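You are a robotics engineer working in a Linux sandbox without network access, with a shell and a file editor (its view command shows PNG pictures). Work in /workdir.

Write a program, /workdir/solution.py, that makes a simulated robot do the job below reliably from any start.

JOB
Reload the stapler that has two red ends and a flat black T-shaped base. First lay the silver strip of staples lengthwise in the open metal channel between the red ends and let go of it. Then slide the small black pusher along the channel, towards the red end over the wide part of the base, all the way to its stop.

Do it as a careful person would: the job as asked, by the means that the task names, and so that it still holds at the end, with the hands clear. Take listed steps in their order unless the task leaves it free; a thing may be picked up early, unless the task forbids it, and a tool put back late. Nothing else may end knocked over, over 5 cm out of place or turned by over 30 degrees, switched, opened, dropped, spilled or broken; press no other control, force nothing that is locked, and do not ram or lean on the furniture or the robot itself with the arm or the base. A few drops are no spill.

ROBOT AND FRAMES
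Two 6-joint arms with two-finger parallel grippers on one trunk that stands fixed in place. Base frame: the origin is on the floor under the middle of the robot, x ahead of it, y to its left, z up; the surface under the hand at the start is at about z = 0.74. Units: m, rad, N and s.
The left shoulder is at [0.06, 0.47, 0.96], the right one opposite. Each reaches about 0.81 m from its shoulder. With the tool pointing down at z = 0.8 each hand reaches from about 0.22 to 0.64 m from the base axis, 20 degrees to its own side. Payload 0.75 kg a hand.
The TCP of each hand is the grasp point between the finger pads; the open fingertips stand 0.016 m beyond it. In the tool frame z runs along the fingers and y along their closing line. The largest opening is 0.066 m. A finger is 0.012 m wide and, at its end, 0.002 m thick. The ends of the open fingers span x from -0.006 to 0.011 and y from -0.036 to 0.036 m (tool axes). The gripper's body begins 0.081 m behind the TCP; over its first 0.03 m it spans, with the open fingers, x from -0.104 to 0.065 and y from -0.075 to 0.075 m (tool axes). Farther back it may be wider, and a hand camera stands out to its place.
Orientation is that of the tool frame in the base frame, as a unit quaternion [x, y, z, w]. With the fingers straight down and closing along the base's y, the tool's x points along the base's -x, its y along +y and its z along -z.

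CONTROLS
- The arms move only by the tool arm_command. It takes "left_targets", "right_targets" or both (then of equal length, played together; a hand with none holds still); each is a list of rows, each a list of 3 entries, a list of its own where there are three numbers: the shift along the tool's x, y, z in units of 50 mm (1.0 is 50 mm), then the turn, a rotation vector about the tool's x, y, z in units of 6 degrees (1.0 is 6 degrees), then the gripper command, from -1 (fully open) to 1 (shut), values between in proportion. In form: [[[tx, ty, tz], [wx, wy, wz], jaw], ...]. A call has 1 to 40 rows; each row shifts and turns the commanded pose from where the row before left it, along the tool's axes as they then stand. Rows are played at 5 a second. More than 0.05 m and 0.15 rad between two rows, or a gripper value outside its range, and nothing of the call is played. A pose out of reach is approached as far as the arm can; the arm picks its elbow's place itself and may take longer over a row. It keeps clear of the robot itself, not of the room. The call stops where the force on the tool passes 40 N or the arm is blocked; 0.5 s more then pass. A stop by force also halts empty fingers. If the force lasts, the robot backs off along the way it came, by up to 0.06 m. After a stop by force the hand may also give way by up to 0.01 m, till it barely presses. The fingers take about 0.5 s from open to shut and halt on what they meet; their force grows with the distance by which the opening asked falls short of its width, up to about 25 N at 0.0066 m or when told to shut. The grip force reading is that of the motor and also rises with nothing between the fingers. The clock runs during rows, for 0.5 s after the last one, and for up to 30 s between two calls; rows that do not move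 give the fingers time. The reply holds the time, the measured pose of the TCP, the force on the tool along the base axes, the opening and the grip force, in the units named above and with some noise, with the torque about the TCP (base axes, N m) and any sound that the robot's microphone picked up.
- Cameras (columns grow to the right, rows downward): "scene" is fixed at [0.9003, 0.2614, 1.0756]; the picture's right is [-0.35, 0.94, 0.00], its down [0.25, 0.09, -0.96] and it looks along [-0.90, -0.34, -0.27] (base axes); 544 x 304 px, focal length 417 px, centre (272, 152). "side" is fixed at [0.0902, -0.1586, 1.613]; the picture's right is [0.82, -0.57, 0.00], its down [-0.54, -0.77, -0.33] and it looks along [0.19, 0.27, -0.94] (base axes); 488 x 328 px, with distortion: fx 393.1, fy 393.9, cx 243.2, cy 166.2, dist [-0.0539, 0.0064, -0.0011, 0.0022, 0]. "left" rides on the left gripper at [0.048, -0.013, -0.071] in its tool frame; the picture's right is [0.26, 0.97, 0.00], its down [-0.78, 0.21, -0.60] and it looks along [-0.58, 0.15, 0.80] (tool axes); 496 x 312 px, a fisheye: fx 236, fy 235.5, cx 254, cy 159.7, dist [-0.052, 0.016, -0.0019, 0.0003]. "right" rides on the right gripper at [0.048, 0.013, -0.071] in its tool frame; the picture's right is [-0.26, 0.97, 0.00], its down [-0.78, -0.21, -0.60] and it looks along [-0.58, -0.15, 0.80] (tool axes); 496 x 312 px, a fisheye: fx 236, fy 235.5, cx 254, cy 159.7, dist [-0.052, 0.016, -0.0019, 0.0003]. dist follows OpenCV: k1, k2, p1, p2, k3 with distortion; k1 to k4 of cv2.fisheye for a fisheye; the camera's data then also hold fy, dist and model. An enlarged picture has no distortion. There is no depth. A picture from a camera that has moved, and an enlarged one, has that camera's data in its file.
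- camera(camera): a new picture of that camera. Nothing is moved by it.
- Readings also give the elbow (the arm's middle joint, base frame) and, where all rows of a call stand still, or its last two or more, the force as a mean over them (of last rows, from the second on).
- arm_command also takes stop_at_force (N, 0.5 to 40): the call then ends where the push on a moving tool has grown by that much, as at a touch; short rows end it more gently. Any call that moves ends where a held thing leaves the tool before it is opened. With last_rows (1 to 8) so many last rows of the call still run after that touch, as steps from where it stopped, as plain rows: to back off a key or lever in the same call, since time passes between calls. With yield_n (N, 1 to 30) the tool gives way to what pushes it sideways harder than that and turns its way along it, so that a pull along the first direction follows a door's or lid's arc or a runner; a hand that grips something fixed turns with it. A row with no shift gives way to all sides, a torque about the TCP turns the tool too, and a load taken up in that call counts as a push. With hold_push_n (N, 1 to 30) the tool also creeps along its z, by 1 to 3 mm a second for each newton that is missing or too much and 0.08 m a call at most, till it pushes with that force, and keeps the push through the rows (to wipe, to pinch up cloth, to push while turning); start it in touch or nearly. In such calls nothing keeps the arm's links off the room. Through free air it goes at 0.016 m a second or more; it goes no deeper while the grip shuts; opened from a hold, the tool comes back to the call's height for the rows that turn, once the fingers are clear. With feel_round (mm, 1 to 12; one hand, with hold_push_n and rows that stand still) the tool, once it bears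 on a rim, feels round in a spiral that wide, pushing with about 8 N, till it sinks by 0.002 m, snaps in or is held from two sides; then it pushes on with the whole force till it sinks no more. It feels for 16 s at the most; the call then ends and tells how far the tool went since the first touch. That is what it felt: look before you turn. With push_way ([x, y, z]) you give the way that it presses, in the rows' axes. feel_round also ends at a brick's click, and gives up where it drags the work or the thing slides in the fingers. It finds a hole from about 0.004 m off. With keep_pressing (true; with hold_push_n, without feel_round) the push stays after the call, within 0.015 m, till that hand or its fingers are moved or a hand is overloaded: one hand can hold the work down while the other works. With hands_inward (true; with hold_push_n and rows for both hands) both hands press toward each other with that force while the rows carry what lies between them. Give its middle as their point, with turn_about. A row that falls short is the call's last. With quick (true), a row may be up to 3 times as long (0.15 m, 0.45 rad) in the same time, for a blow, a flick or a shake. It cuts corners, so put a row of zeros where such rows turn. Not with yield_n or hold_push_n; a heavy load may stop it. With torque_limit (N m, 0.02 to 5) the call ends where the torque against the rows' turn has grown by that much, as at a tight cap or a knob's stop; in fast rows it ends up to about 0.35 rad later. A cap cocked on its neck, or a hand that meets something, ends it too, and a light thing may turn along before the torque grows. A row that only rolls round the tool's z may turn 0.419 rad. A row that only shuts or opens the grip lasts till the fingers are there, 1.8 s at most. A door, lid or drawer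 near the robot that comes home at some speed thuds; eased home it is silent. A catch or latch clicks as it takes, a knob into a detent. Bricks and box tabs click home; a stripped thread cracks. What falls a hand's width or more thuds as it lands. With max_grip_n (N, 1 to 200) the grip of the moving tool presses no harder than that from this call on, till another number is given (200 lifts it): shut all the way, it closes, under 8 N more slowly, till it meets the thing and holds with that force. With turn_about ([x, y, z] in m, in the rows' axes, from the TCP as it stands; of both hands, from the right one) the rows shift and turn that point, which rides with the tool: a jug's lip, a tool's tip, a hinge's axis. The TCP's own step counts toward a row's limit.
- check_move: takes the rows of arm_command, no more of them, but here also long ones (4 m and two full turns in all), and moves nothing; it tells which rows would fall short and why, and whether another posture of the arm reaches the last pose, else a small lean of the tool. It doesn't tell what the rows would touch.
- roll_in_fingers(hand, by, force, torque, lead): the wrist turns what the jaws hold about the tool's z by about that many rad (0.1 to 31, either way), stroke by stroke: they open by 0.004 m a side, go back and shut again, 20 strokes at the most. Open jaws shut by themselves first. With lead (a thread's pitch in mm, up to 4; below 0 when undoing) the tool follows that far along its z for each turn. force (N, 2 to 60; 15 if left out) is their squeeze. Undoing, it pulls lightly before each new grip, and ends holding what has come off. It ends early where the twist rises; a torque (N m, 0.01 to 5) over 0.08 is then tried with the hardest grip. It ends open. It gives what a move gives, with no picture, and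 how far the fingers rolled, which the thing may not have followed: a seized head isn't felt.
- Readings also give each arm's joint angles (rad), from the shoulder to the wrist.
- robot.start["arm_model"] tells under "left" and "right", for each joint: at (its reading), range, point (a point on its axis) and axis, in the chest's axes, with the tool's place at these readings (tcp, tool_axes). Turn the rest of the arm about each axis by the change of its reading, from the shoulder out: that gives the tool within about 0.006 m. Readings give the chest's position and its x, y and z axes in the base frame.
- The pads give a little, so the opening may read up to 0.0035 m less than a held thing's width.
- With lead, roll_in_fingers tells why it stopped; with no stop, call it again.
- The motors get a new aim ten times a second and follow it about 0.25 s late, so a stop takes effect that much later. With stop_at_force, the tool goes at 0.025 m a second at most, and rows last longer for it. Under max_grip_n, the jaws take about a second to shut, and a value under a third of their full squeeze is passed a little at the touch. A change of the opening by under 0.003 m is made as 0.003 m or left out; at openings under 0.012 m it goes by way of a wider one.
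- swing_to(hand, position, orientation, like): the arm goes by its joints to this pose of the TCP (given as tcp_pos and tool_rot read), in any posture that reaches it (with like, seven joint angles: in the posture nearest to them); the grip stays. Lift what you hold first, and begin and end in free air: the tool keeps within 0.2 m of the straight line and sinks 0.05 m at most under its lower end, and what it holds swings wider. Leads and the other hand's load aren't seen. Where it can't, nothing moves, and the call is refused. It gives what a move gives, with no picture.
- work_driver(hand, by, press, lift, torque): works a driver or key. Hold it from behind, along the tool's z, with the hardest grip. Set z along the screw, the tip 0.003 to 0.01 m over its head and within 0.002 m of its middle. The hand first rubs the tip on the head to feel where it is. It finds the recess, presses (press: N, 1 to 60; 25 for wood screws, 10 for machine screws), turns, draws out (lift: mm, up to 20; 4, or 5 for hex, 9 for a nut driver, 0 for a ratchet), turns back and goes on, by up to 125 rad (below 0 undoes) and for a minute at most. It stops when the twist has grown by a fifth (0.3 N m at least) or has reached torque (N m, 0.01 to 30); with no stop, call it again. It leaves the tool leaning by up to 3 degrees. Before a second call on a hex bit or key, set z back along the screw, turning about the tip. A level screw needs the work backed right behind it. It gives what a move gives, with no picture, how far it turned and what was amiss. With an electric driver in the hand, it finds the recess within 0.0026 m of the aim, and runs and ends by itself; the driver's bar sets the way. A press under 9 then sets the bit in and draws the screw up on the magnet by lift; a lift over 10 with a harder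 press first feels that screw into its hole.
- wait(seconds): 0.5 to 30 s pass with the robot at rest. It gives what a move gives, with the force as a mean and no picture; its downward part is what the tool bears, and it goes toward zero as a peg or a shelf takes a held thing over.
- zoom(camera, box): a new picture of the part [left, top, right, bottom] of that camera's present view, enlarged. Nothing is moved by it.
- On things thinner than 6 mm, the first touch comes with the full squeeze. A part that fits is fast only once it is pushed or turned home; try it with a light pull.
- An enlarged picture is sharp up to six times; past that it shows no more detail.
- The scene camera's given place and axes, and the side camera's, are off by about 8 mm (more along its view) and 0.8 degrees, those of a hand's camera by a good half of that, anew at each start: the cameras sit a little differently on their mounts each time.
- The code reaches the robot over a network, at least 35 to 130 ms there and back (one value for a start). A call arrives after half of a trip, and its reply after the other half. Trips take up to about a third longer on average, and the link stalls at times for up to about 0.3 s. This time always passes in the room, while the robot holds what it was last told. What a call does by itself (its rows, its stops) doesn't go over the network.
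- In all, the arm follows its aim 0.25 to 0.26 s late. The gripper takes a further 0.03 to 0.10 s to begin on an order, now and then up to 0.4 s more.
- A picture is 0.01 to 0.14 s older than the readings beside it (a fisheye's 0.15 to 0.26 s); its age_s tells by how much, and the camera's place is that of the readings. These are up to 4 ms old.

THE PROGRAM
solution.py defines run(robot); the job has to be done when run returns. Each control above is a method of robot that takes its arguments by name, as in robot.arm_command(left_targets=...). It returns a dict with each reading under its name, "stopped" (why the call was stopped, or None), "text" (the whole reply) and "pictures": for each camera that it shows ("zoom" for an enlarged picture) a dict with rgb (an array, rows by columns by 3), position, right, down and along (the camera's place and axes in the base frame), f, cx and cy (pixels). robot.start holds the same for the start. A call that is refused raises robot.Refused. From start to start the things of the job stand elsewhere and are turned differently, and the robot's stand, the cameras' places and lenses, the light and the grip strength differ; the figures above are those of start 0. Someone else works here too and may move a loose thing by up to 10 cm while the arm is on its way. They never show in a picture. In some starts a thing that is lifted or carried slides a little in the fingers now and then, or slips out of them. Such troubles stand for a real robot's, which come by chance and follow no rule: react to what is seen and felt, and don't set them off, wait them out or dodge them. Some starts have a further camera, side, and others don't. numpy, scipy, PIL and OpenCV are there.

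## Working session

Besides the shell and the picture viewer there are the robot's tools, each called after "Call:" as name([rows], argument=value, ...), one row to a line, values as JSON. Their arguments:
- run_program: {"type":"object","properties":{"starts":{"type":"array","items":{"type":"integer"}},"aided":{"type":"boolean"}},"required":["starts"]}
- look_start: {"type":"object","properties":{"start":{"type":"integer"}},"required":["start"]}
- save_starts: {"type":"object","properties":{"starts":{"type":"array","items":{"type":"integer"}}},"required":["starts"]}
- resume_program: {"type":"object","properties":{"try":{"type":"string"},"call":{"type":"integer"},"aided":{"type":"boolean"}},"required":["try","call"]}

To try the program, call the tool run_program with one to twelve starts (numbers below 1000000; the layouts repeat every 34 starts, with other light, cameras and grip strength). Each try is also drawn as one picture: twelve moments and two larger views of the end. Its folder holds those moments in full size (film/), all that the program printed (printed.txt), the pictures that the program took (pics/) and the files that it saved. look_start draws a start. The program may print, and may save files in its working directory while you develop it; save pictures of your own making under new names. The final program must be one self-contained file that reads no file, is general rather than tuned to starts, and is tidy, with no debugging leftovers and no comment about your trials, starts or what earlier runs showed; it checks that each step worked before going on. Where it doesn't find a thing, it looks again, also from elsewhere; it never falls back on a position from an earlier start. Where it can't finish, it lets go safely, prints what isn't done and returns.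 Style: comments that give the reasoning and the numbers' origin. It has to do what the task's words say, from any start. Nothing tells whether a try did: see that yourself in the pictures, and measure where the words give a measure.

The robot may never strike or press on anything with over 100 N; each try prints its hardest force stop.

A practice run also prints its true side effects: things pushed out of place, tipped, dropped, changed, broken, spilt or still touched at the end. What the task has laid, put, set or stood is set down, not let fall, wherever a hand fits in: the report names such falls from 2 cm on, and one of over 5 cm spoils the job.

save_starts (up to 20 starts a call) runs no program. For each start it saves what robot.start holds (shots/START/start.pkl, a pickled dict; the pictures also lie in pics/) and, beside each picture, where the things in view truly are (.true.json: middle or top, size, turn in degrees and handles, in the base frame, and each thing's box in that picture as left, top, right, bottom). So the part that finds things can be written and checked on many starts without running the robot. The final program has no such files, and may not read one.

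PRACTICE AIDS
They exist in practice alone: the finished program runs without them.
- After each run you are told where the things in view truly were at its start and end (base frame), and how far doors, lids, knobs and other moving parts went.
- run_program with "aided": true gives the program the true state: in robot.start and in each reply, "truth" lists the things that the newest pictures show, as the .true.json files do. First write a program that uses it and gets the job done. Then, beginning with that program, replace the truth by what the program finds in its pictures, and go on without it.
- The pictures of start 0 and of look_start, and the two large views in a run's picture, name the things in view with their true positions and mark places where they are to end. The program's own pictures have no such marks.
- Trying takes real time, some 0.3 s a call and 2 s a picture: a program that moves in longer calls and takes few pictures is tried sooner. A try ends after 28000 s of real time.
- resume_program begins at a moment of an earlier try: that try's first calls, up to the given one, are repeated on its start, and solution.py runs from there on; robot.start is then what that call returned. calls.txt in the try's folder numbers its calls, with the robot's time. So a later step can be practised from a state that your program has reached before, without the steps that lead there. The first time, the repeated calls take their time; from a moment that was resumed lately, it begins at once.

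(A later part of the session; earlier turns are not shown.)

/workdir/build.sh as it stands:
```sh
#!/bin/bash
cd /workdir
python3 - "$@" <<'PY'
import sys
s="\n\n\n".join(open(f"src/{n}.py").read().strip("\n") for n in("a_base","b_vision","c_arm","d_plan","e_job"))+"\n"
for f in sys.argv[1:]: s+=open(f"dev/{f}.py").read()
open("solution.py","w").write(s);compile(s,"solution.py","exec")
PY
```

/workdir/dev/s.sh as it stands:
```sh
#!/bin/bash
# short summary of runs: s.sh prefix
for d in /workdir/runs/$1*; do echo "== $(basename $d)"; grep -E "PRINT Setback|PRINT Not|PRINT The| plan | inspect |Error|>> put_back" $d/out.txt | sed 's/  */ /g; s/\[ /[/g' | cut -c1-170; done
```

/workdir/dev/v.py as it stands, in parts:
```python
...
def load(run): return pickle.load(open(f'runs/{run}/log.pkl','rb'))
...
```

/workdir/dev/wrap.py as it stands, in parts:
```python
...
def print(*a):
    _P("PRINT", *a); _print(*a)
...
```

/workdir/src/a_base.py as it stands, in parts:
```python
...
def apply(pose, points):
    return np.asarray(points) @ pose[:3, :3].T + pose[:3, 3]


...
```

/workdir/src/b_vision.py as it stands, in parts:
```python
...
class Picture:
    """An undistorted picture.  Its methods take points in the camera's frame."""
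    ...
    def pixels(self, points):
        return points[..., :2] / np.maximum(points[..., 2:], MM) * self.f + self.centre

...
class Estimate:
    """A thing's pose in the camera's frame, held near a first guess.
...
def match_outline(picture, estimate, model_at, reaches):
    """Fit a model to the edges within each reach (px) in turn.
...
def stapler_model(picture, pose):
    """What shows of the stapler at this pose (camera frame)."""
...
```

Call:
run_program(starts=[1032,1033,1034,1035,1036,1037,1038,1039,1040,1041])

```text
start 1032: the program ran to its end; ended at 108 s after 59 calls; force stops 0; side effects: none; picture: runs/025_start1032/film.png
truly, at the start (base frame, m): staple strip middle [0.282, 0.282, 0.744], turned 0.0 degrees; booklet stapler staple channel top [0.34, -0.08, 0.776], turned -180.0 degrees; booklet stapler staple pusher middle [0.34, -0.15, 0.793], slid to 0.0 (shut 0.0, open 0.046); booklet stapler arm middle [0.34, -0.01, 0.785], turned to -0.0 degrees (shut 0.0, open 5.0); booklet stapler middle [0.34, -0.05, 0.765], turned -180.0 degrees; ink cube middle [0.54, 0.12, 0.755], turned -100.0 degrees; card blank middle [0.46, 0.26, 0.741], turned -91.0 degrees; rubber stamp middle [0.5, -0.27, 0.753], turned -90.0 degrees; rubber stamp middle [0.44, -0.34, 0.753], turned -84.0 degrees; gift tag middle [0.633, -0.19, 0.741], turned -85.0 degrees; card blank middle [0.62, 0.3, 0.741], turned -91.0 degrees; stamp platform lid middle [0.702, 0.09, 0.762], turned to -0.8 degrees (shut 0.0, open 168.0); gift tag middle [0.633, -0.1, 0.741], turned -94.0 degrees; card blank middle [0.46, 0.42, 0.741], turned -88.0 degrees; stamp platform middle [0.71, 0.09, 0.753], turned -90.0 degrees; open ink pad middle [0.62, -0.32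, 0.747], turned -90.0 degrees
truly, at the end (base frame, m): staple strip middle [0.34, -0.048, 0.78], turned 0.0 degrees; booklet stapler staple channel top [0.341, -0.08, 0.776], turned -180.0 degrees; booklet stapler staple pusher middle [0.341, -0.104, 0.793], slid to 0.046 (shut 0.0, open 0.046); rubber stamp middle [0.44, -0.34, 0.753], turned -84.0 degrees; card blank middle [0.46, 0.42, 0.741], turned -88.0 degrees; envelope middle [0.46, -0.49, 0.741], turned -88.0 degrees; card scrap middle [0.47, 0.59, 0.741], turned -80.0 degrees; card blank middle [0.46, 0.26, 0.741], turned -91.0 degrees; rubber stamp middle [0.5, -0.27, 0.753], turned -90.0 degrees; card scrap middle [0.46, 0.67, 0.742], turned -65.0 degrees; powdered card middle [0.47, -0.67, 0.741], turned -92.0 degrees; card scrap middle [0.47, 0.68, 0.741], turned -110.0 degrees; die press die lid middle [0.6, 0.626, 0.8], turned to -0.7 degrees (shut 0.0, open 115.0); die press cutting plate middle [0.6, 0.63, 0.791], slid to 0.0 (shut 0.0, open 0.28); card scrap middle [0.64, -0.45, 0.741], turned -105.0 degrees; open ink pad middle [0.62, -0.32, 0.747], turned -90.0 degrees
truly, parts that move: booklet stapler staple pusher slides from 0 (shut) to 46 (open) mm: 0 at the start, 0 to 46 on the way, 46 at the end; booklet stapler arm turns from 0 (shut) to 5 (open) degrees: -0 at the start, -0 to -0 on the way, -0 at the end; stamp platform lid turns from 0 (shut) to 168 (open) degrees: -0.8 at the start, -0.8 to -0.8 on the way, -0.8 at the end; die press die lid turns from 0 (shut) to 115 (open) degrees: -0.7 at the start, -0.7 to -0.7 on the way, -0.7 at the end; die press cutting plate slides from 0 (shut) to 280 (open) mm: 0 at the start, 0 to 0 on the way, 0 at the end; die press crank turns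 from 0 (shut) to 360 (open) degrees: 0 at the start, 0 to 0 on the way, 0 at the end
Done: the strip lies in the channel and the pusher is at its stop.

start 1033: the program ran to its end; ended at 134 s after 81 calls; force stops 0; side effects: none; picture: runs/025_start1033/film.png
truly, at the start (base frame, m): staple strip middle [0.384, 0.292, 0.744], turned 92.0 degrees; booklet stapler staple channel top [0.39, -0.08, 0.776], turned 180.0 degrees; booklet stapler staple pusher middle [0.39, -0.15, 0.793], slid to 0.0 (shut 0.0, open 0.046); booklet stapler arm middle [0.39, -0.01, 0.785], turned to -0.0 degrees (shut 0.0, open 5.0); booklet stapler middle [0.39, -0.05, 0.765], turned 180.0 degrees; card blank middle [0.51, 0.26, 0.741], turned -91.0 degrees; ink cube middle [0.59, 0.12, 0.755], turned -100.0 degrees; rubber stamp middle [0.49, -0.34, 0.753], turned -84.0 degrees; rubber stamp middle [0.55, -0.27, 0.753], turned -90.0 degrees; card blank middle [0.51, 0.42, 0.741], turned -88.0 degrees
truly, at the end (base frame, m): staple strip middle [0.39, -0.048, 0.78], turned 180.0 degrees; booklet stapler staple channel top [0.39, -0.08, 0.776], turned 180.0 degrees; booklet stapler staple pusher middle [0.39, -0.104, 0.793], slid to 0.046 (shut 0.0, open 0.046); rubber stamp middle [0.49, -0.34, 0.753], turned -84.0 degrees; envelope middle [0.51, -0.49, 0.741], turned -88.0 degrees; card blank middle [0.51, 0.42, 0.741], turned -88.0 degrees; card scrap middle [0.52, 0.59, 0.741], turned -80.0 degrees; card blank middle [0.51, 0.26, 0.741], turned -91.0 degrees; rubber stamp middle [0.55, -0.27, 0.753], turned -90.0 degrees; card scrap middle [0.51, 0.67, 0.742], turned -65.0 degrees; powdered card middle [0.52, -0.67, 0.741], turned -92.0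 degrees; card scrap middle [0.52, 0.68, 0.741], turned -110.0 degrees; die press die lid middle [0.65, 0.626, 0.8], turned to -0.7 degrees (shut 0.0, open 115.0); die press cutting plate middle [0.65, 0.63, 0.791], slid to 0.0 (shut 0.0, open 0.28); card scrap middle [0.69, -0.45, 0.741], turned -105.0 degrees; open ink pad middle [0.67, -0.32, 0.747], turned -90.0 degrees
truly, parts that move: booklet stapler staple pusher slides from 0 (shut) to 46 (open) mm: 0 at the start, 0 to 46 on the way, 46 at the end; booklet stapler arm turns from 0 (shut) to 5 (open) degrees: -0 at the start, -0 to -0 on the way, -0 at the end; die press die lid turns from 0 (shut) to 115 (open) degrees: -0.7 at the start, -0.7 to -0.7 on the way, -0.7 at the end; die press cutting plate slides from 0 (shut) to 280 (open) mm: 0 at the start, 0 to 0 on the way, 0 at the end; stamp platform lid turns from 0 (shut) to 168 (open) degrees: -0.8 at the start, -0.8 to -0.8 on the way, -0.8 at the end
Setback: the strip is not where it was
Done: the strip lies in the channel and the pusher is at its stop.

start 1034: the program ran to its end; ended at 114 s after 71 calls; force stops 0; side effects: none; picture: runs/025_start1034/film.png
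truly, at the start (base frame, m): staple strip middle [0.226, 0.273, 0.744], turned -58.0 degrees; booklet stapler staple channel top [0.34, -0.08, 0.776], turned 180.0 degrees; booklet stapler staple pusher middle [0.34, -0.15, 0.793], slid to 0.0 (shut 0.0, open 0.046); booklet stapler arm middle [0.34, -0.01, 0.785], turned to -0.0 degrees (shut 0.0, open 5.0); booklet stapler middle [0.34, -0.05, 0.765], turned 180.0 degrees; card blank middle [0.46, 0.26, 0.741], turned -91.0 degrees; ink cube middle [0.54, 0.12, 0.755], turned -100.0 degrees; rubber stamp middle [0.5, -0.27, 0.753], turned -90.0 degrees; rubber stamp middle [0.44, -0.34, 0.753], turned -84.0 degrees; gift tag middle [0.633, -0.1, 0.741], turned -94.0 degrees; gift tag middle [0.633, -0.19, 0.741], turned -85.0 degrees; card blank middle [0.46, 0.42, 0.741], turned -88.0 degrees; card blank middle [0.62, 0.3, 0.741], turned -91.0 degrees; open ink pad middle [0.62, -0.32, 0.747], turned -90.0 degrees; stamp platform lid middle [0.702, 0.09, 0.762], turned to -0.8 degrees (shut 0.0, open 168.0)
truly, at the end (base frame, m): staple strip middle [0.343, -0.048, 0.78], turned 0.0 degrees; booklet stapler staple channel top [0.34, -0.08, 0.776], turned 180.0 degrees; booklet stapler staple pusher middle [0.34, -0.104, 0.793], slid to 0.046 (shut 0.0, open 0.046); card blank middle [0.46, 0.42, 0.741], turned -88.0 degrees; envelope middle [0.46, -0.49, 0.741], turned -88.0 degrees; rubber stamp middle [0.44, -0.34, 0.753], turned -84.0 degrees; card scrap middle [0.47, 0.59, 0.741], turned -80.0 degrees; card blank middle [0.46, 0.26, 0.741], turned -91.0 degrees; rubber stamp middle [0.5, -0.27, 0.753], turned -90.0 degrees; card scrap middle [0.46, 0.67, 0.742], turned -65.0 degrees; powdered card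 middle [0.47, -0.67, 0.741], turned -92.0 degrees; card scrap middle [0.47, 0.68, 0.741], turned -110.0 degrees; die press die lid middle [0.6, 0.626, 0.8], turned to -0.7 degrees (shut 0.0, open 115.0); die press cutting plate middle [0.6, 0.63, 0.791], slid to 0.0 (shut 0.0, open 0.28); card scrap middle [0.64, -0.45, 0.741], turned -105.0 degrees; open ink pad middle [0.62, -0.32, 0.747], turned -90.0 degrees
truly, parts that move: booklet stapler staple pusher slides from 0 (shut) to 46 (open) mm: 0 at the start, 0 to 46 on the way, 46 at the end; booklet stapler arm turns from 0 (shut) to 5 (open) degrees: -0 at the start, -0 to -0 on the way, -0 at the end; stamp platform lid turns from 0 (shut) to 168 (open) degrees: -0.8 at the start, -0.8 to -0.8 on the way, -0.8 at the end; die press die lid turns from 0 (shut) to 115 (open) degrees: -0.7 at the start, -0.7 to -0.7 on the way, -0.7 at the end; die press cutting plate slides from 0 (shut) to 280 (open) mm: 0 at the start, 0 to 0 on the way, 0 at the end
Done: the strip lies in the channel and the pusher is at its stop.

start 1035: the program ran to its end; ended at 346 s after 194 calls; force stops 0; side effects: none; picture: runs/025_start1035/film.png
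truly, at the start (base frame, m): staple strip middle [0.541, 0.251, 0.744], turned -155.0 degrees; booklet stapler staple channel top [0.396, -0.085, 0.776], turned 135.0 degrees; booklet stapler staple pusher middle [0.346, -0.134, 0.793], slid to 0.0 (shut 0.0, open 0.046); booklet stapler arm middle [0.446, -0.035, 0.785], turned to -0.0 degrees (shut 0.0, open 5.0); booklet stapler middle [0.417, -0.064, 0.765], turned 135.0 degrees; rubber stamp middle [0.283, -0.339, 0.753], turned -129.0 degrees; rubber stamp middle [0.375, -0.332, 0.753], turned -135.0 degrees; card blank middle [0.721, 0.071, 0.741], turned -136.0 degrees; ink cube middle [0.679, -0.085, 0.755], turned -145.0 degrees; gift tag middle [0.526, -0.37, 0.741], turned -130.0 degrees; gift tag middle [0.589, -0.306, 0.741], turned -139.0 degrees; open ink pad middle [0.424, -0.453, 0.747], turned -135.0 degrees
truly, at the end (base frame, m): staple strip middle [0.418, -0.061, 0.78], turned -45.0 degrees; booklet stapler staple channel top [0.396, -0.084, 0.776], turned 135.0 degrees; booklet stapler staple pusher middle [0.379, -0.101, 0.793], slid to 0.046 (shut 0.0, open 0.046); open ink pad middle [0.424, -0.453, 0.747], turned -135.0 degrees; rubber stamp middle [0.283, -0.339, 0.753], turned -129.0 degrees; rubber stamp middle [0.375, -0.332, 0.753], turned -135.0 degrees; card scrap middle [0.346, -0.559, 0.741], turned -150.0 degrees; envelope middle [0.191, -0.46, 0.741], turned -133.0 degrees; gift tag middle [0.526, -0.37, 0.741], turned -130.0 degrees; corner rounder lever middle [0.558, -0.646, 0.912], turned to -0.0 degrees (shut 0.0, open 46.0); wax seal stamp middle [0.318, -0.7, 0.782], turned -135.0 degrees; corner rounder ram middle [0.571, -0.655, 0.822], slid to -0.0 (shut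 0.0, open 0.024); wax spoon middle [0.437, -0.719, 0.796], turned -135.0 degrees; corner rounder middle [0.566, -0.594, 0.8], turned -127.0 degrees; gift tag middle [0.589, -0.306, 0.741], turned -139.0 degrees; powdered card middle [0.071, -0.594, 0.741], turned -137.0 degrees
truly, parts that move: booklet stapler staple pusher slides from 0 (shut) to 46 (open) mm: 0 at the start, 0 to 46 on the way, 46 at the end; booklet stapler arm turns from 0 (shut) to 5 (open) degrees: -0 at the start, -0 to -0 on the way, -0 at the end; eyelet press lever turns from 0 (shut) to 46 (open) degrees: -0 at the start, -0 to -0 on the way, -0 at the end; corner rounder ram slides from 0 (shut) to 24 (open) mm: -0 at the start, -0 to -0 on the way, -0 at the end; stamp platform lid turns from 0 (shut) to 168 (open) degrees: -0.8 at the start, -0.8 to -0.8 on the way, -0.8 at the end; heat gun power switch turns from 0 (shut) to 40 (open) degrees: -0 at the start, -0 to -0 on the way, -0 at the end; corner rounder lever turns from 0 (shut) to 46 (open) degrees: -0 at the start, -0 to -0 on the way, -0 at the end
Setback: the stapler is not where it was
Setback: the stapler is not where it was
Setback: the stapler is not where it was
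Setback: the stapler is not where it was
Setback: the stapler is not where it was
Setback: the stapler is not where it was
Done: the strip lies in the channel and the pusher is at its stop.

start 1036: the program ran to its end; ended at 122 s after 72 calls; force stops 0; side effects: none; picture: runs/025_start1036/film.png
truly, at the start (base frame, m): staple strip middle [0.399, 0.274, 0.744], turned -26.0 degrees; booklet stapler staple channel top [0.39, -0.08, 0.776], turned 180.0 degrees; booklet stapler staple pusher middle [0.39, -0.15, 0.793], slid to 0.0 (shut 0.0, open 0.046); booklet stapler arm middle [0.39, -0.01, 0.785], turned to -0.0 degrees (shut 0.0, open 5.0); booklet stapler middle [0.39, -0.05, 0.765], turned 180.0 degrees; rubber stamp middle [0.49, -0.34, 0.753], turned -84.0 degrees; card blank middle [0.51, 0.26, 0.741], turned -91.0 degrees; ink cube middle [0.59, 0.12, 0.755], turned -100.0 degrees; rubber stamp middle [0.55, -0.27, 0.753], turned -90.0 degrees; gift tag middle [0.683, -0.19, 0.741], turned -85.0 degrees; envelope middle [0.51, -0.49, 0.741], turned -88.0 degrees; open ink pad middle [0.67, -0.32, 0.747], turned -90.0 degrees; card blank middle [0.51, 0.42, 0.741], turned -88.0 degrees; gift tag middle [0.683, -0.1, 0.741], turned -94.0 degrees
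truly, at the end (base frame, m): staple strip middle [0.389, -0.048, 0.78], turned 0.0 degrees; booklet stapler staple channel top [0.389, -0.08, 0.776], turned 180.0 degrees; booklet stapler staple pusher middle [0.389, -0.104, 0.793], slid to 0.046 (shut 0.0, open 0.046); rubber stamp middle [0.49, -0.34, 0.753], turned -84.0 degrees; envelope middle [0.51, -0.49, 0.741], turned -88.0 degrees; card blank middle [0.51, 0.42, 0.741], turned -88.0 degrees; card scrap middle [0.52, 0.59, 0.741], turned -80.0 degrees; card blank middle [0.51, 0.26, 0.741], turned -91.0 degrees; rubber stamp middle [0.55, -0.27, 0.753], turned -90.0 degrees; card scrap middle [0.51, 0.67, 0.742], turned -65.0 degrees; powdered card middle [0.52, -0.67, 0.741], turned -92.0 degrees; card scrap middle [0.52, 0.68, 0.741], turned -110.0 degrees; die press die lid middle [0.65, 0.626, 0.8], turned to -0.7 degrees (shut 0.0, open 115.0); die press cutting plate middle [0.65, 0.63, 0.791], slid to 0.0 (shut 0.0, open 0.28); open ink pad middle [0.67, -0.32, 0.747], turned -90.0 degrees; card scrap middle [0.69, -0.45, 0.741], turned -105.0 degrees
truly, parts that move: booklet stapler staple pusher slides from 0 (shut) to 46 (open) mm: 0 at the start, 0 to 46 on the way, 46 at the end; booklet stapler arm turns from 0 (shut) to 5 (open) degrees: -0 at the start, -0 to -0 on the way, -0 at the end; die press die lid turns from 0 (shut) to 115 (open) degrees: -0.7 at the start, -0.7 to -0.7 on the way, -0.7 at the end; die press cutting plate slides from 0 (shut) to 280 (open) mm: 0 at the start, 0 to 0 on the way, 0 at the end; stamp platform lid turns from 0 (shut) to 168 (open) degrees: -0.8 at the start, -0.8 to -0.8 on the way, -0.8 at the end
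Setback: the strip is not where it was
Done: the strip lies in the channel and the pusher is at its stop.

start 1037: the program ran to its end; ended at 110 s after 60 calls; force stops 0; side effects: none; picture: runs/025_start1037/film.png
truly, at the start (base frame, m): staple strip middle [0.313, 0.26, 0.744], turned -89.0 degrees; booklet stapler staple channel top [0.34, -0.08, 0.776], turned 180.0 degrees; booklet stapler staple pusher middle [0.34, -0.15, 0.793], slid to 0.0 (shut 0.0, open 0.046); booklet stapler arm middle [0.34, -0.01, 0.785], turned to -0.0 degrees (shut 0.0, open 5.0); booklet stapler middle [0.34, -0.05, 0.765], turned 180.0 degrees; ink cube middle [0.54, 0.12, 0.755], turned -100.0 degrees; card blank middle [0.46, 0.26, 0.741], turned -91.0 degrees; rubber stamp middle [0.5, -0.27, 0.753], turned -90.0 degrees; rubber stamp middle [0.44, -0.34, 0.753], turned -84.0 degrees; gift tag middle [0.633, -0.1, 0.741], turned -94.0 degrees; gift tag middle [0.633, -0.19, 0.741], turned -85.0 degrees; card blank middle [0.46, 0.42, 0.741], turned -88.0 degrees; card blank middle [0.62, 0.3, 0.741], turned -91.0 degrees; open ink pad middle [0.62, -0.32, 0.747], turned -90.0 degrees
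truly, at the end (base frame, m): staple strip middle [0.34, -0.048, 0.78], turned 0.0 degrees; booklet stapler staple channel top [0.34, -0.08, 0.776], turned 180.0 degrees; booklet stapler staple pusher middle [0.34, -0.104, 0.793], slid to 0.046 (shut 0.0, open 0.046); rubber stamp middle [0.44, -0.34, 0.753], turned -84.0 degrees; card blank middle [0.46, 0.42, 0.741], turned -88.0 degrees; envelope middle [0.46, -0.49, 0.741], turned -88.0 degrees; card scrap middle [0.47, 0.59, 0.741], turned -80.0 degrees; rubber stamp middle [0.5, -0.27, 0.753], turned -90.0 degrees; card blank middle [0.46, 0.26, 0.741], turned -91.0 degrees; card scrap middle [0.46, 0.67, 0.742], turned -65.0 degrees; powdered card middle [0.47, -0.67, 0.741], turned -92.0 degrees; card scrap middle [0.47, 0.68, 0.741], turned -110.0 degrees; die press die lid middle [0.6, 0.626, 0.8], turned to -0.7 degrees (shut 0.0, open 115.0); die press cutting plate middle [0.6, 0.63, 0.791], slid to 0.0 (shut 0.0, open 0.28); card scrap middle [0.64, -0.45, 0.741], turned -105.0 degrees; open ink pad middle [0.62, -0.32, 0.747], turned -90.0 degrees
truly, parts that move: booklet stapler staple pusher slides from 0 (shut) to 46 (open) mm: 0 at the start, 0 to 46 on the way, 46 at the end; booklet stapler arm turns from 0 (shut) to 5 (open) degrees: -0 at the start, -0 to -0 on the way, -0 at the end; die press die lid turns from 0 (shut) to 115 (open) degrees: -0.7 at the start, -0.7 to -0.7 on the way, -0.7 at the end; die press cutting plate slides from 0 (shut) to 280 (open) mm: 0 at the start, 0 to 0 on the way, 0 at the end; die press crank turns from 0 (shut) to 360 (open) degrees: 0 at the start, 0 to 0 on the way, 0 at the end; stamp platform lid turns from 0 (shut) to 168 (open) degrees: -0.8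 at the start, -0.8 to -0.8 on the way, -0.8 at the end
Done: the strip lies in the channel and the pusher is at its stop.

start 1038: the program ran to its end; ended at 106 s after 60 calls; force stops 0; side effects: none; picture: runs/025_start1038/film.png
truly, at the start (base frame, m): staple strip middle [0.33, 0.362, 0.744], turned -18.0 degrees; booklet stapler staple channel top [0.39, -0.03, 0.776], turned -180.0 degrees; booklet stapler staple pusher middle [0.39, -0.1, 0.793], slid to 0.0 (shut 0.0, open 0.046); booklet stapler arm middle [0.39, 0.04, 0.785], turned to -0.0 degrees (shut 0.0, open 5.0); booklet stapler middle [0.39, 0.0, 0.765], turned -180.0 degrees; rubber stamp middle [0.49, -0.29, 0.753], turned -84.0 degrees; card blank middle [0.51, 0.31, 0.741], turned -91.0 degrees; rubber stamp middle [0.55, -0.22, 0.753], turned -90.0 degrees; ink cube middle [0.59, 0.17, 0.755], turned -100.0 degrees; card blank middle [0.51, 0.47, 0.741], turned -88.0 degrees; gift tag middle [0.683, -0.14, 0.741], turned -85.0 degrees; card blank middle [0.67, 0.35, 0.741], turned -91.0 degrees; gift tag middle [0.683, -0.05, 0.741], turned -94.0 degrees; envelope middle [0.51, -0.44, 0.741], turned -88.0 degrees; open ink pad middle [0.67, -0.27, 0.747], turned -90.0 degrees
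truly, at the end (base frame, m): staple strip middle [0.39, 0.002, 0.78], turned 0.0 degrees; booklet stapler staple channel top [0.391, -0.03, 0.776], turned -180.0 degrees; booklet stapler staple pusher middle [0.391, -0.054, 0.793], slid to 0.046 (shut 0.0, open 0.046); card blank middle [0.51, 0.47, 0.741], turned -88.0 degrees; envelope middle [0.51, -0.44, 0.741], turned -88.0 degrees; rubber stamp middle [0.49, -0.29, 0.753], turned -84.0 degrees; card blank middle [0.51, 0.31, 0.741], turned -91.0 degrees; powdered card middle [0.52, -0.62, 0.741], turned -92.0 degrees; card scrap middle [0.52, 0.64, 0.741], turned -80.0 degrees; rubber stamp middle [0.55, -0.22, 0.753], turned -90.0 degrees; card scrap middle [0.51, 0.72, 0.742], turned -65.0 degrees; card scrap middle [0.52, 0.73, 0.741], turned -110.0 degrees; card blank middle [0.67, 0.35, 0.741], turned -91.0 degrees; die press die lid middle [0.65, 0.676, 0.8], turned to -0.7 degrees (shut 0.0, open 115.0); card scrap middle [0.69, -0.4, 0.741], turned -105.0 degrees; die press cutting plate middle [0.65, 0.68, 0.791], slid to 0.0 (shut 0.0, open 0.28)
truly, parts that move: booklet stapler staple pusher slides from 0 (shut) to 46 (open) mm: 0 at the start, 0 to 46 on the way, 46 at the end; booklet stapler arm turns from 0 (shut) to 5 (open) degrees: -0 at the start, -0 to -0 on the way, -0 at the end; die press die lid turns from 0 (shut) to 115 (open) degrees: -0.7 at the start, -0.7 to -0.7 on the way, -0.7 at the end; die press cutting plate slides from 0 (shut) to 280 (open) mm: 0 at the start, 0 to 0 on the way, 0 at the end; stamp platform lid turns from 0 (shut) to 168 (open) degrees: -0.8 at the start, -0.8 to -0.8 on the way, -0.8 at the end
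Done: the strip lies in the channel and the pusher is at its stop.

start 1039: the program ran to its end; ended at 104 s after 60 calls; force stops 0; side effects: none; picture: runs/025_start1039/film.png
truly, at the start (base frame, m): staple strip middle [0.341, 0.176, 0.744], turned -8.0 degrees; booklet stapler staple channel top [0.39, -0.08, 0.776], turned 180.0 degrees; booklet stapler staple pusher middle [0.39, -0.15, 0.793], slid to 0.0 (shut 0.0, open 0.046); booklet stapler arm middle [0.39, -0.01, 0.785], turned to -0.0 degrees (shut 0.0, open 5.0); booklet stapler middle [0.39, -0.05, 0.765], turned 180.0 degrees; rubber stamp middle [0.49, -0.34, 0.753], turned -84.0 degrees; rubber stamp middle [0.55, -0.27, 0.753], turned -90.0 degrees; gift tag middle [0.683, -0.19, 0.741], turned -85.0 degrees; card blank middle [0.51, 0.26, 0.741], turned -91.0 degrees; open ink pad middle [0.67, -0.32, 0.747], turned -90.0 degrees; gift tag middle [0.683, -0.1, 0.741], turned -94.0 degrees; ink cube middle [0.59, 0.12, 0.755], turned -100.0 degrees; envelope middle [0.51, -0.49, 0.741], turned -88.0 degrees
truly, at the end (base frame, m): staple strip middle [0.391, -0.048, 0.78], turned 0.0 degrees; booklet stapler staple channel top [0.391, -0.08, 0.776], turned -180.0 degrees; booklet stapler staple pusher middle [0.392, -0.104, 0.793], slid to 0.046 (shut 0.0, open 0.046); rubber stamp middle [0.49, -0.34, 0.753], turned -84.0 degrees; card blank middle [0.51, 0.42, 0.741], turned -88.0 degrees; envelope middle [0.51, -0.49, 0.741], turned -88.0 degrees; card scrap middle [0.52, 0.59, 0.741], turned -80.0 degrees; card blank middle [0.51, 0.26, 0.741], turned -91.0 degrees; card scrap middle [0.51, 0.67, 0.742], turned -65.0 degrees; powdered card middle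 [0.52, -0.67, 0.741], turned -92.0 degrees; card scrap middle [0.52, 0.68, 0.741], turned -110.0 degrees; die press die lid middle [0.65, 0.626, 0.8], turned to -0.7 degrees (shut 0.0, open 115.0); die press cutting plate middle [0.65, 0.63, 0.791], slid to 0.0 (shut 0.0, open 0.28); open ink pad middle [0.67, -0.32, 0.747], turned -90.0 degrees; card scrap middle [0.69, -0.45, 0.741], turned -105.0 degrees; card blank middle [0.67, 0.3, 0.741], turned -91.0 degrees
truly, parts that move: booklet stapler staple pusher slides from 0 (shut) to 46 (open) mm: 0 at the start, 0 to 46 on the way, 46 at the end; booklet stapler arm turns from 0 (shut) to 5 (open) degrees: -0 at the start, -0 to -0 on the way, -0 at the end; die press die lid turns from 0 (shut) to 115 (open) degrees: -0.7 at the start, -0.7 to -0.7 on the way, -0.7 at the end; die press cutting plate slides from 0 (shut) to 280 (open) mm: 0 at the start, 0 to 0 on the way, 0 at the end; stamp platform lid turns from 0 (shut) to 168 (open) degrees: -0.8 at the start, -0.8 to -0.8 on the way, -0.8 at the end
Done: the strip lies in the channel and the pusher is at its stop.

start 1040: the program ran to its end; ended at 121 s after 74 calls; force stops 0; side effects: none; picture: runs/025_start1040/film.png
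truly, at the start (base frame, m): staple strip middle [0.248, 0.189, 0.744], turned 24.0 degrees; booklet stapler staple channel top [0.34, -0.08, 0.776], turned 180.0 degrees; booklet stapler staple pusher middle [0.34, -0.15, 0.793], slid to 0.0 (shut 0.0, open 0.046); booklet stapler arm middle [0.34, -0.01, 0.785], turned to -0.0 degrees (shut 0.0, open 5.0); rubber stamp middle [0.5, -0.27, 0.753], turned -90.0 degrees; rubber stamp middle [0.44, -0.34, 0.753], turned -84.0 degrees; booklet stapler middle [0.34, -0.05, 0.765], turned 180.0 degrees; ink cube middle [0.54, 0.12, 0.755], turned -100.0 degrees; gift tag middle [0.633, -0.19, 0.741], turned -85.0 degrees; card blank middle [0.46, 0.26, 0.741], turned -91.0 degrees; open ink pad middle [0.62, -0.32, 0.747], turned -90.0 degrees; gift tag middle [0.633, -0.1, 0.741], turned -94.0 degrees; envelope middle [0.46, -0.49, 0.741], turned -88.0 degrees; card scrap middle [0.64, -0.45, 0.741], turned -105.0 degrees; eyelet press lever middle [0.821, -0.12, 0.941], turned to -0.0 degrees (shut 0.0, open 46.0); stamp platform lid middle [0.702, 0.09, 0.762], turned to -0.8 degrees (shut 0.0, open 168.0)
truly, at the end (base frame, m): staple strip middle [0.341, -0.048, 0.78], turned 180.0 degrees; booklet stapler staple channel top [0.34, -0.08, 0.776], turned 180.0 degrees; booklet stapler staple pusher middle [0.34, -0.104, 0.793], slid to 0.046 (shut 0.0, open 0.046); rubber stamp middle [0.44, -0.34, 0.753], turned -84.0 degrees; envelope middle [0.46, -0.49, 0.741], turned -88.0 degrees; card blank middle [0.46, 0.42, 0.741], turned -88.0 degrees; card scrap middle [0.47, 0.59, 0.741], turned -80.0 degrees; card blank middle [0.46, 0.26, 0.741], turned -91.0 degrees; rubber stamp middle [0.5, -0.27, 0.753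], turned -90.0 degrees; card scrap middle [0.46, 0.67, 0.742], turned -65.0 degrees; powdered card middle [0.47, -0.67, 0.741], turned -92.0 degrees; card scrap middle [0.47, 0.68, 0.741], turned -110.0 degrees; die press die lid middle [0.6, 0.626, 0.8], turned to -0.7 degrees (shut 0.0, open 115.0); die press cutting plate middle [0.6, 0.63, 0.791], slid to 0.0 (shut 0.0, open 0.28); card scrap middle [0.64, -0.45, 0.741], turned -105.0 degrees; open ink pad middle [0.62, -0.32, 0.747], turned -90.0 degrees
truly, parts that move: booklet stapler staple pusher slides from 0 (shut) to 46 (open) mm: 0 at the start, 0 to 46 on the way, 46 at the end; booklet stapler arm turns from 0 (shut) to 5 (open) degrees: -0 at the start, -0 to -0 on the way, -0 at the end; eyelet press lever turns from 0 (shut) to 46 (open) degrees: -0 at the start, -0 to -0 on the way, -0 at the end; stamp platform lid turns from 0 (shut) to 168 (open) degrees: -0.8 at the start, -0.8 to -0.8 on the way, -0.8 at the end; die press die lid turns from 0 (shut) to 115 (open) degrees: -0.7 at the start, -0.7 to -0.7 on the way, -0.7 at the end; die press cutting plate slides from 0 (shut) to 280 (open) mm: 0 at the start, 0 to 0 on the way, 0 at the end
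Done: the strip lies in the channel and the pusher is at its stop.

start 1041: the program ran to its end; ended at 99 s after 56 calls; force stops 0; side effects: none; picture: runs/025_start1041/film.png
truly, at the start (base frame, m): staple strip middle [0.233, 0.187, 0.744], turned -64.0 degrees; booklet stapler staple channel top [0.34, -0.08, 0.776], turned -180.0 degrees; booklet stapler staple pusher middle [0.34, -0.15, 0.793], slid to 0.0 (shut 0.0, open 0.046); booklet stapler arm middle [0.34, -0.01, 0.785], turned to -0.0 degrees (shut 0.0, open 5.0); booklet stapler middle [0.34, -0.05, 0.765], turned -180.0 degrees; ink cube middle [0.54, 0.12, 0.755], turned -100.0 degrees; card blank middle [0.46, 0.26, 0.741], turned -91.0 degrees; rubber stamp middle [0.5, -0.27, 0.753], turned -90.0 degrees; rubber stamp middle [0.44, -0.34, 0.753], turned -84.0 degrees; stamp platform lid middle [0.702, 0.09, 0.762], turned to -0.8 degrees (shut 0.0, open 168.0); gift tag middle [0.633, -0.1, 0.741], turned -94.0 degrees; gift tag middle [0.633, -0.19, 0.741], turned -85.0 degrees; card blank middle [0.62, 0.3, 0.741], turned -91.0 degrees
truly, at the end (base frame, m): staple strip middle [0.34, -0.048, 0.78], turned 0.0 degrees; booklet stapler staple channel top [0.34, -0.08, 0.776], turned -180.0 degrees; booklet stapler staple pusher middle [0.34, -0.104, 0.793], slid to 0.046 (shut 0.0, open 0.046); card blank middle [0.46, 0.42, 0.741], turned -88.0 degrees; rubber stamp middle [0.44, -0.34, 0.753], turned -84.0 degrees; envelope middle [0.46, -0.49, 0.741], turned -88.0 degrees; card scrap middle [0.47, 0.59, 0.741], turned -80.0 degrees; card blank middle [0.46, 0.26, 0.741], turned -91.0 degrees; rubber stamp middle [0.5, -0.27, 0.753], turned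 -90.0 degrees; card scrap middle [0.46, 0.67, 0.742], turned -65.0 degrees; powdered card middle [0.47, -0.67, 0.741], turned -92.0 degrees; card scrap middle [0.47, 0.68, 0.741], turned -110.0 degrees; die press die lid middle [0.6, 0.626, 0.8], turned to -0.7 degrees (shut 0.0, open 115.0); die press cutting plate middle [0.6, 0.63, 0.791], slid to 0.0 (shut 0.0, open 0.28); card scrap middle [0.64, -0.45, 0.741], turned -105.0 degrees; open ink pad middle [0.62, -0.32, 0.747], turned -90.0 degrees
truly, parts that move: booklet stapler staple pusher slides from 0 (shut) to 46 (open) mm: 0 at the start, 0 to 46 on the way, 46 at the end; booklet stapler arm turns from 0 (shut) to 5 (open) degrees: -0 at the start, -0 to -0 on the way, -0 at the end; stamp platform lid turns from 0 (shut) to 168 (open) degrees: -0.8 at the start, -0.8 to -0.8 on the way, -0.8 at the end; die press die lid turns from 0 (shut) to 115 (open) degrees: -0.7 at the start, -0.7 to -0.7 on the way, -0.7 at the end; die press cutting plate slides from 0 (shut) to 280 (open) mm: 0 at the start, 0 to 0 on the way, 0 at the end
Done: the strip lies in the channel and the pusher is at its stop.
```

```bash
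cd /workdir && ./build.sh wrap
```

```text
(no output)
```

Call:
run_program(starts=[1035], aided=true)

```text
start 1035: the program ran to its end; ended at 191 s after 118 calls; force stops 0; side effects: none; picture: runs/026_start1035/film.png
truly, at the start (base frame, m): staple strip middle [0.541, 0.251, 0.744], turned -155.0 degrees; booklet stapler staple channel top [0.396, -0.085, 0.776], turned 135.0 degrees; booklet stapler staple pusher middle [0.346, -0.134, 0.793], slid to 0.0 (shut 0.0, open 0.046); booklet stapler arm middle [0.446, -0.035, 0.785], turned to -0.0 degrees (shut 0.0, open 5.0); booklet stapler middle [0.417, -0.064, 0.765], turned 135.0 degrees; rubber stamp middle [0.283, -0.339, 0.753], turned -129.0 degrees; rubber stamp middle [0.375, -0.332, 0.753], turned -135.0 degrees; card blank middle [0.721, 0.071, 0.741], turned -136.0 degrees; ink cube middle [0.679, -0.085, 0.755], turned -145.0 degrees; gift tag middle [0.526, -0.37, 0.741], turned -130.0 degrees; gift tag middle [0.589, -0.306, 0.741], turned -139.0 degrees; open ink pad middle [0.424, -0.453, 0.747], turned -135.0 degrees
truly, at the end (base frame, m): staple strip middle [0.418, -0.061, 0.78], turned -45.0 degrees; booklet stapler staple channel top [0.396, -0.085, 0.776], turned 135.0 degrees; booklet stapler staple pusher middle [0.379, -0.102, 0.793], slid to 0.046 (shut 0.0, open 0.046); open ink pad middle [0.424, -0.453, 0.747], turned -135.0 degrees; rubber stamp middle [0.283, -0.339, 0.753], turned -129.0 degrees; rubber stamp middle [0.375, -0.332, 0.753], turned -135.0 degrees; card scrap middle [0.346, -0.559, 0.741], turned -150.0 degrees; envelope middle [0.191, -0.46, 0.741], turned -133.0 degrees; gift tag middle [0.526, -0.37, 0.741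], turned -130.0 degrees; corner rounder lever middle [0.558, -0.646, 0.912], turned to -0.0 degrees (shut 0.0, open 46.0); wax seal stamp middle [0.318, -0.7, 0.782], turned -135.0 degrees; corner rounder ram middle [0.571, -0.655, 0.822], slid to -0.0 (shut 0.0, open 0.024); wax spoon middle [0.437, -0.719, 0.796], turned -135.0 degrees; corner rounder middle [0.566, -0.594, 0.8], turned -127.0 degrees; gift tag middle [0.589, -0.306, 0.741], turned -139.0 degrees; powdered card middle [0.071, -0.594, 0.741], turned -137.0 degrees
truly, parts that move: booklet stapler staple pusher slides from 0 (shut) to 46 (open) mm: 0 at the start, 0 to 46 on the way, 46 at the end; booklet stapler arm turns from 0 (shut) to 5 (open) degrees: -0 at the start, -0 to -0 on the way, -0 at the end; eyelet press lever turns from 0 (shut) to 46 (open) degrees: -0 at the start, -0 to -0 on the way, -0 at the end; corner rounder ram slides from 0 (shut) to 24 (open) mm: -0 at the start, -0 to -0 on the way, -0 at the end; stamp platform lid turns from 0 (shut) to 168 (open) degrees: -0.8 at the start, -0.8 to -0.8 on the way, -0.8 at the end; heat gun power switch turns from 0 (shut) to 40 (open) degrees: -0 at the start, -0 to -0 on the way, -0 at the end; corner rounder lever turns from 0 (shut) to 46 (open) degrees: -0 at the start, -0 to -0 on the way, -0 at the end
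Setback: the stapler is not where it was
Setback: the stapler is not where it was
Done: the strip lies in the channel and the pusher is at its stop.
```

```bash
cd /workdir && cp dev/solution_v24.py solution.py; dev/s.sh 026; grep -E "fit_stapler|see_stapler|find_stapler|>> (place|put_back|push)" runs/026_start1035/out.txt | sed 's/  */ /g; s/\[ /[/g' | cut -c1-110 | head -70
```

```text
== 026_start1035
 plan left 0.76 strip [530.4 242.3 756.5 0. 0. 115.7] grasp [0. 0. -6.1 -0. 8. -0. ] target [25. 85. 20. 0. 0. 90.] cpu 7.5
PRINT Setback: the stapler is not where it was
PRINT Setback: the stapler is not where it was
 plan right 2.87 strip [375. 18. 763.5 0.3 0.1 135.4] grasp [0. 0.1 -5.6 -8.1 -7.9 1.1] target [-20. 0. 54.8 0. 0. 180. ] cpu 1.3
 inspect right travel 0.001 loaded True ends [[-71.4 0.6 36.7] [28.6 2.3 36.1]] cpu 0.9
 inspect right travel 0.046 loaded True ends [[-43.1 0.3 35.8] [56.9 0.2 36.2]] cpu 0.8
#6 fit2 fit_stapler [11. -1.2 7.2 1.1 -0.2 -3.3] 
 find_stapler [413. -70.9 740. 0. 0. 45.1] cpu 0.6
>> place left 
#29 fit10 fit_stapler [15. 4. 2.7 -0.2 -1.1 0.7] 
 see_stapler tips [12.5 80.8 90.4] skew [-0.2 -2.3 -4.8] ends [[12.4 31.6 87.1] [13.6 131.6 87.4]] grasp [-0.7
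#32 fit12 fit_stapler None 
#35 fit13 fit_stapler [11.2 -1.3 7.4 1. -0.2 -3.2] 
 find_stapler [413.3 -70.8 740. 0. 0. 45.1] cpu 0.6
>> place left 
#38 fit15 fit_stapler [12. 4.8 2.5 -0.1 -0.1 -0. ] 
 see_stapler tips [14. 79.1 89.5] skew [-0.1 -2.1 -4.8] ends [[15. 29.8 86.4] [14.3 129.8 86.4]] grasp [-0.7 0
#42 fit17 fit_stapler None 
#45 fit18 fit_stapler [10.8 -1.1 7.3 1.1 -0.2 -3.3] 
 find_stapler [413.2 -70.8 740. 0. 0. 45.1] cpu 0.6
>> place left 
#48 fit20 fit_stapler [11.5 4.5 2.5 0.1 -0.1 0. ] 
 see_stapler tips [11.8 79.4 89.2] skew [-0.3 -2.2 -4.8] ends [[12.4 30.1 85.9] [12.3 130.1 86.4]] grasp [-0.7
#52 fit22 fit_stapler [0.8 0.6 0.1 0.1 0.4 0.3] 
 see_stapler tips [23.9 83.6 41.7] skew [-0. -2.4 -5.2] ends [[24.4 34.3 38.6] [24.8 134.3 38.5]] grasp [-0.7 
>> place right 
#77 fit30 fit_stapler [-2.5 -5.3 -2.9 -1.1 -0.8 -2.2] 
 see_stapler tips [-17.8 5.2 92.7] skew [3.2 4.5 0.9] ends [[33.3 7.5 92.4] [-66.5 2.3 93.3]] grasp [1.2 -0.3 
#83 fit32 fit_stapler [0.5 0.2 0.7 0. -0.3 0.2] 
 see_stapler tips [-21.4 2.4 72.3] skew [2.9 4.7 0.7] ends [[29.7 1.8 72.2] [-70.2 2.2 72.7]] grasp [1.2 -0.4 
#86 fit34 fit_stapler [1. 0.2 0.1 0.1 0.1 0.2] 
 see_stapler tips [-22.3 1.3 57.7] skew [3. 4.5 0.5] ends [[28.9 0.6 57.6] [-71.1 0.8 58. ]] grasp [1.2 -0.6 -
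#92 fit36 fit_stapler [-0.2 -0.1 -0.4 0.1 0.1 0. ] 
 see_stapler tips [-20.2 1.2 49.4] skew [2.9 4.4 0.5] ends [[31. 1.2 49.5] [-69. 0.5 49.4]] grasp [1.2 -0.3 -8
#98 fit37 fit_stapler [2.2 1.2 -1. 0.6 0.2 -0.2] 
 see_stapler tips [-73.1 18.5 141.7] skew [2.7 3.9 0.7] cpu 0.6
>> push right 
#102 fit40 fit_stapler [0.4 17.7 1.2 2.9 0. 2. ] 
 see_stapler tips [-122. -9.3 93. ] skew [0.8 1.8 -1.4] cpu 0.4
#104 fit41 fit_stapler [-1.3 0.4 -1.1 0.1 0.3 -0. ] 
 see_stapler tips [-123.5 0.1 90.5] skew [0.9 1.5 -1.3] cpu 0.4
#107 fit42 fit_stapler [-0.3 2.1 -0.7 0.3 0.1 0.3] 
 see_stapler tips [-119.2 -2.3 60.5] skew [0.8 1.2 -1.6] cpu 0.5
#109 fit43 fit_stapler [-0. 0.4 0.6 -0.1 -0.1 0. ] 
 see_stapler tips [-120.8 0.8 58.8] skew [0.8 1.3 -1.6] cpu 0.4
#111 fit44 fit_stapler [-1.5 -1.5 -0.2 -0.5 -0. -0.3] 
 see_stapler tips [-60.7 -0.2 59. ] skew [1.1 1.7 -1.3] cpu 0.4
#116 fit45 fit_stapler [0.4 -19.2 1. -2.7 -0. -2. ] 
 see_stapler tips [-73.6 32.9 140.5] skew [2.9 3.6 0.7] cpu 0.5
```

```bash
cd /workdir && cat > dev/t27.py <<'E'
import pickle,sys
__name__='x'
for n in("a_base","b_vision"): exec(open(f"src/{n}.py").read())
st,L,F=pickle.load(open('runs/'+sys.argv[1]+'/log.pkl','rb'))
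ims=[]
for i in map(int,sys.argv[2:]):
    name,n,pose,free,guess,a,r=F[i]
    d=L[n-1][2]['pictures']['zoom'];p=Picture(d,pose)
    p.free=np.unpackbits(free)[:p.free.size].reshape(p.free.shape).astype(np.float32)
    e=Estimate(guess if r is None else r,a[0],a[1]);m=lambda q:stapler_model(p,q)
    f=match_outline(p,e,m,(10,6,4,3,3));print(i,{k:(int(v.sum()),len(v)) for k,v in f.items()})
    im=(np.array(d['rgb'])*(0.6+0.4*p.free[...,None])).astype(np.uint8)
    im=(255*(im/255)**.6).astype(np.uint8)
    M=m(e.pose)
    for k in M:
        for j,u in enumerate(p.pixels(apply(e.pose,M[k][:,0]))):
            ok=f[k][j] if len(f[k])==len(M[k]) else True
            cv2.circle(im,tuple(int(x) for x in u),2,((0,255,0) if k!='shade' else (0,128,255)) if ok else (255,0,255),-1)
    ims.append(cv2.resize(im,(560,400),interpolation=cv2.INTER_AREA))
while len(ims)%2: ims.append(ims[0]*0)
cv2.imwrite('dev/m1.png',np.vstack([np.hstack(ims[i:i+2]) for i in range(0,len(ims),2)])[...,::-1])
E
python3 dev/t27.py 026_start1035 10 12 17 22
```

```text
10 {'dark': (44, 44), 'shade': (87, 92), 'red': (37, 37), 'rim': (11, 11)}
12 {'dark': (20, 20), 'shade': (75, 76), 'red': (14, 14), 'rim': (14, 19)}
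17 {'dark': (19, 19), 'shade': (69, 73), 'red': (14, 14), 'rim': (19, 19)}
22 {'dark': (32, 32), 'shade': (68, 77), 'red': (16, 16), 'rim': (19, 20)}
```

View /workdir/dev/m1.png

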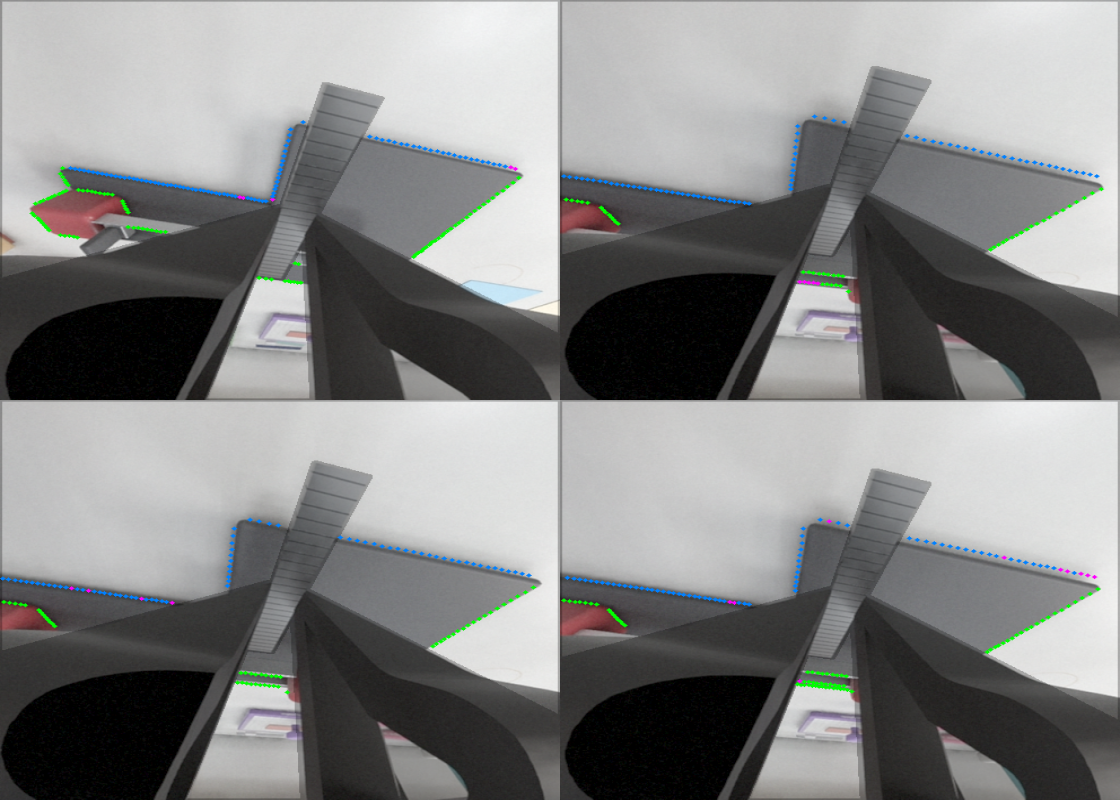

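```bash
cd /workdir && for d in runs/02[236]_*; do awk '/>> place left/{f=1} /let_go left/{if(f&&g)exit} /fit_stapler/{g=1} f' $d/out.txt > /tmp/x; ids=$(grep -o "fit[0-9]* fit_stapler" /tmp/x | sed 's/fit\([0-9]*\) .*/\1/' | head -2); echo "$(basename $d): $(grep fit_stapler /tmp/x | head -2 | sed 's/.*fit_stapler//; s/  */ /g' | tr '\n' ' ') z=$(grep 'TRUTH staple' /tmp/x | tail -1 | awk '{print $6}') $(python3 dev/t27.py $(basename $d) $ids | python3 -c "
import sys
for l in sys.stdin:
    d=eval(l.split(' ',1)[1]);print(d['dark'][0]+d['red'][0],'/',d['dark'][1]+d['red'][1],end='; ')")"; done
```

```text
022_start100:  [2.3 8.3 0.8 0.5 0.9 0.8]   [ 1.7 0.2 -0.1 -0.1 -0.1 0.5]   z=0.757] 73 / 76; 46 / 48; 
022_start117:  [ 4.7 -17.4 4.5 -1.3 -1.7 0.7]   [ 0.6 -0. 0.1 -0.1 0.2 0.4]   z=0.758] 70 / 73; 45 / 46; 
022_start126:  [ 7.3 7.4 -2.8 1.1 -0.9 1.2]   [ 1.1 -0.4 0.4 0. -0.1 0.3]   z=0.757] 77 / 77; 60 / 60; 
022_start134:  [-1.3 -6. 1.2 0.3 -0.5 -0.2]   [1.5 1.1 0.2 0. 0.1 0.4]   z=0.757] 82 / 82; 48 / 48; 
022_start83:  [ 9.7 -5.7 2.2 0.2 0.4 0.4]   [0.2 0.5 0.2 0.1 0.3 0.2]   z=0.758] 71 / 75; 46 / 46; 
022_start92:  [13.5 -1.3 -1.3 0.6 -0.6 0.6]   [ 0.7 0.1 0.7 -0.1 0.1 0.4]   z=0.756] 79 / 79; 51 / 51; 
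023_start134:  [-1.3 -6. 1.2 0.4 -0.6 -0.2]   [ 1.7 1. -1.4 0.1 -0.2 0.6]   z=0.756] 82 / 82; 56 / 56; 
023_start83:  [ 9.5 -5.6 2.2 0.4 0.6 0.4]   [0. 0.7 0.1 0.1 0.3 0.2]   z=0.758] 72 / 76; 48 / 48; 
023_start92:  [13.6 -1.4 -1. 0.4 -0.6 0.7]   [0.7 0.4 0.3 0.2 0.2 0.3]   z=0.758] 86 / 86; 38 / 38; 
026_start1035:  [15. 4. 2.7 -0.2 -1.1 0.7]   None   z=0.757] 81 / 81; 34 / 34; 
```

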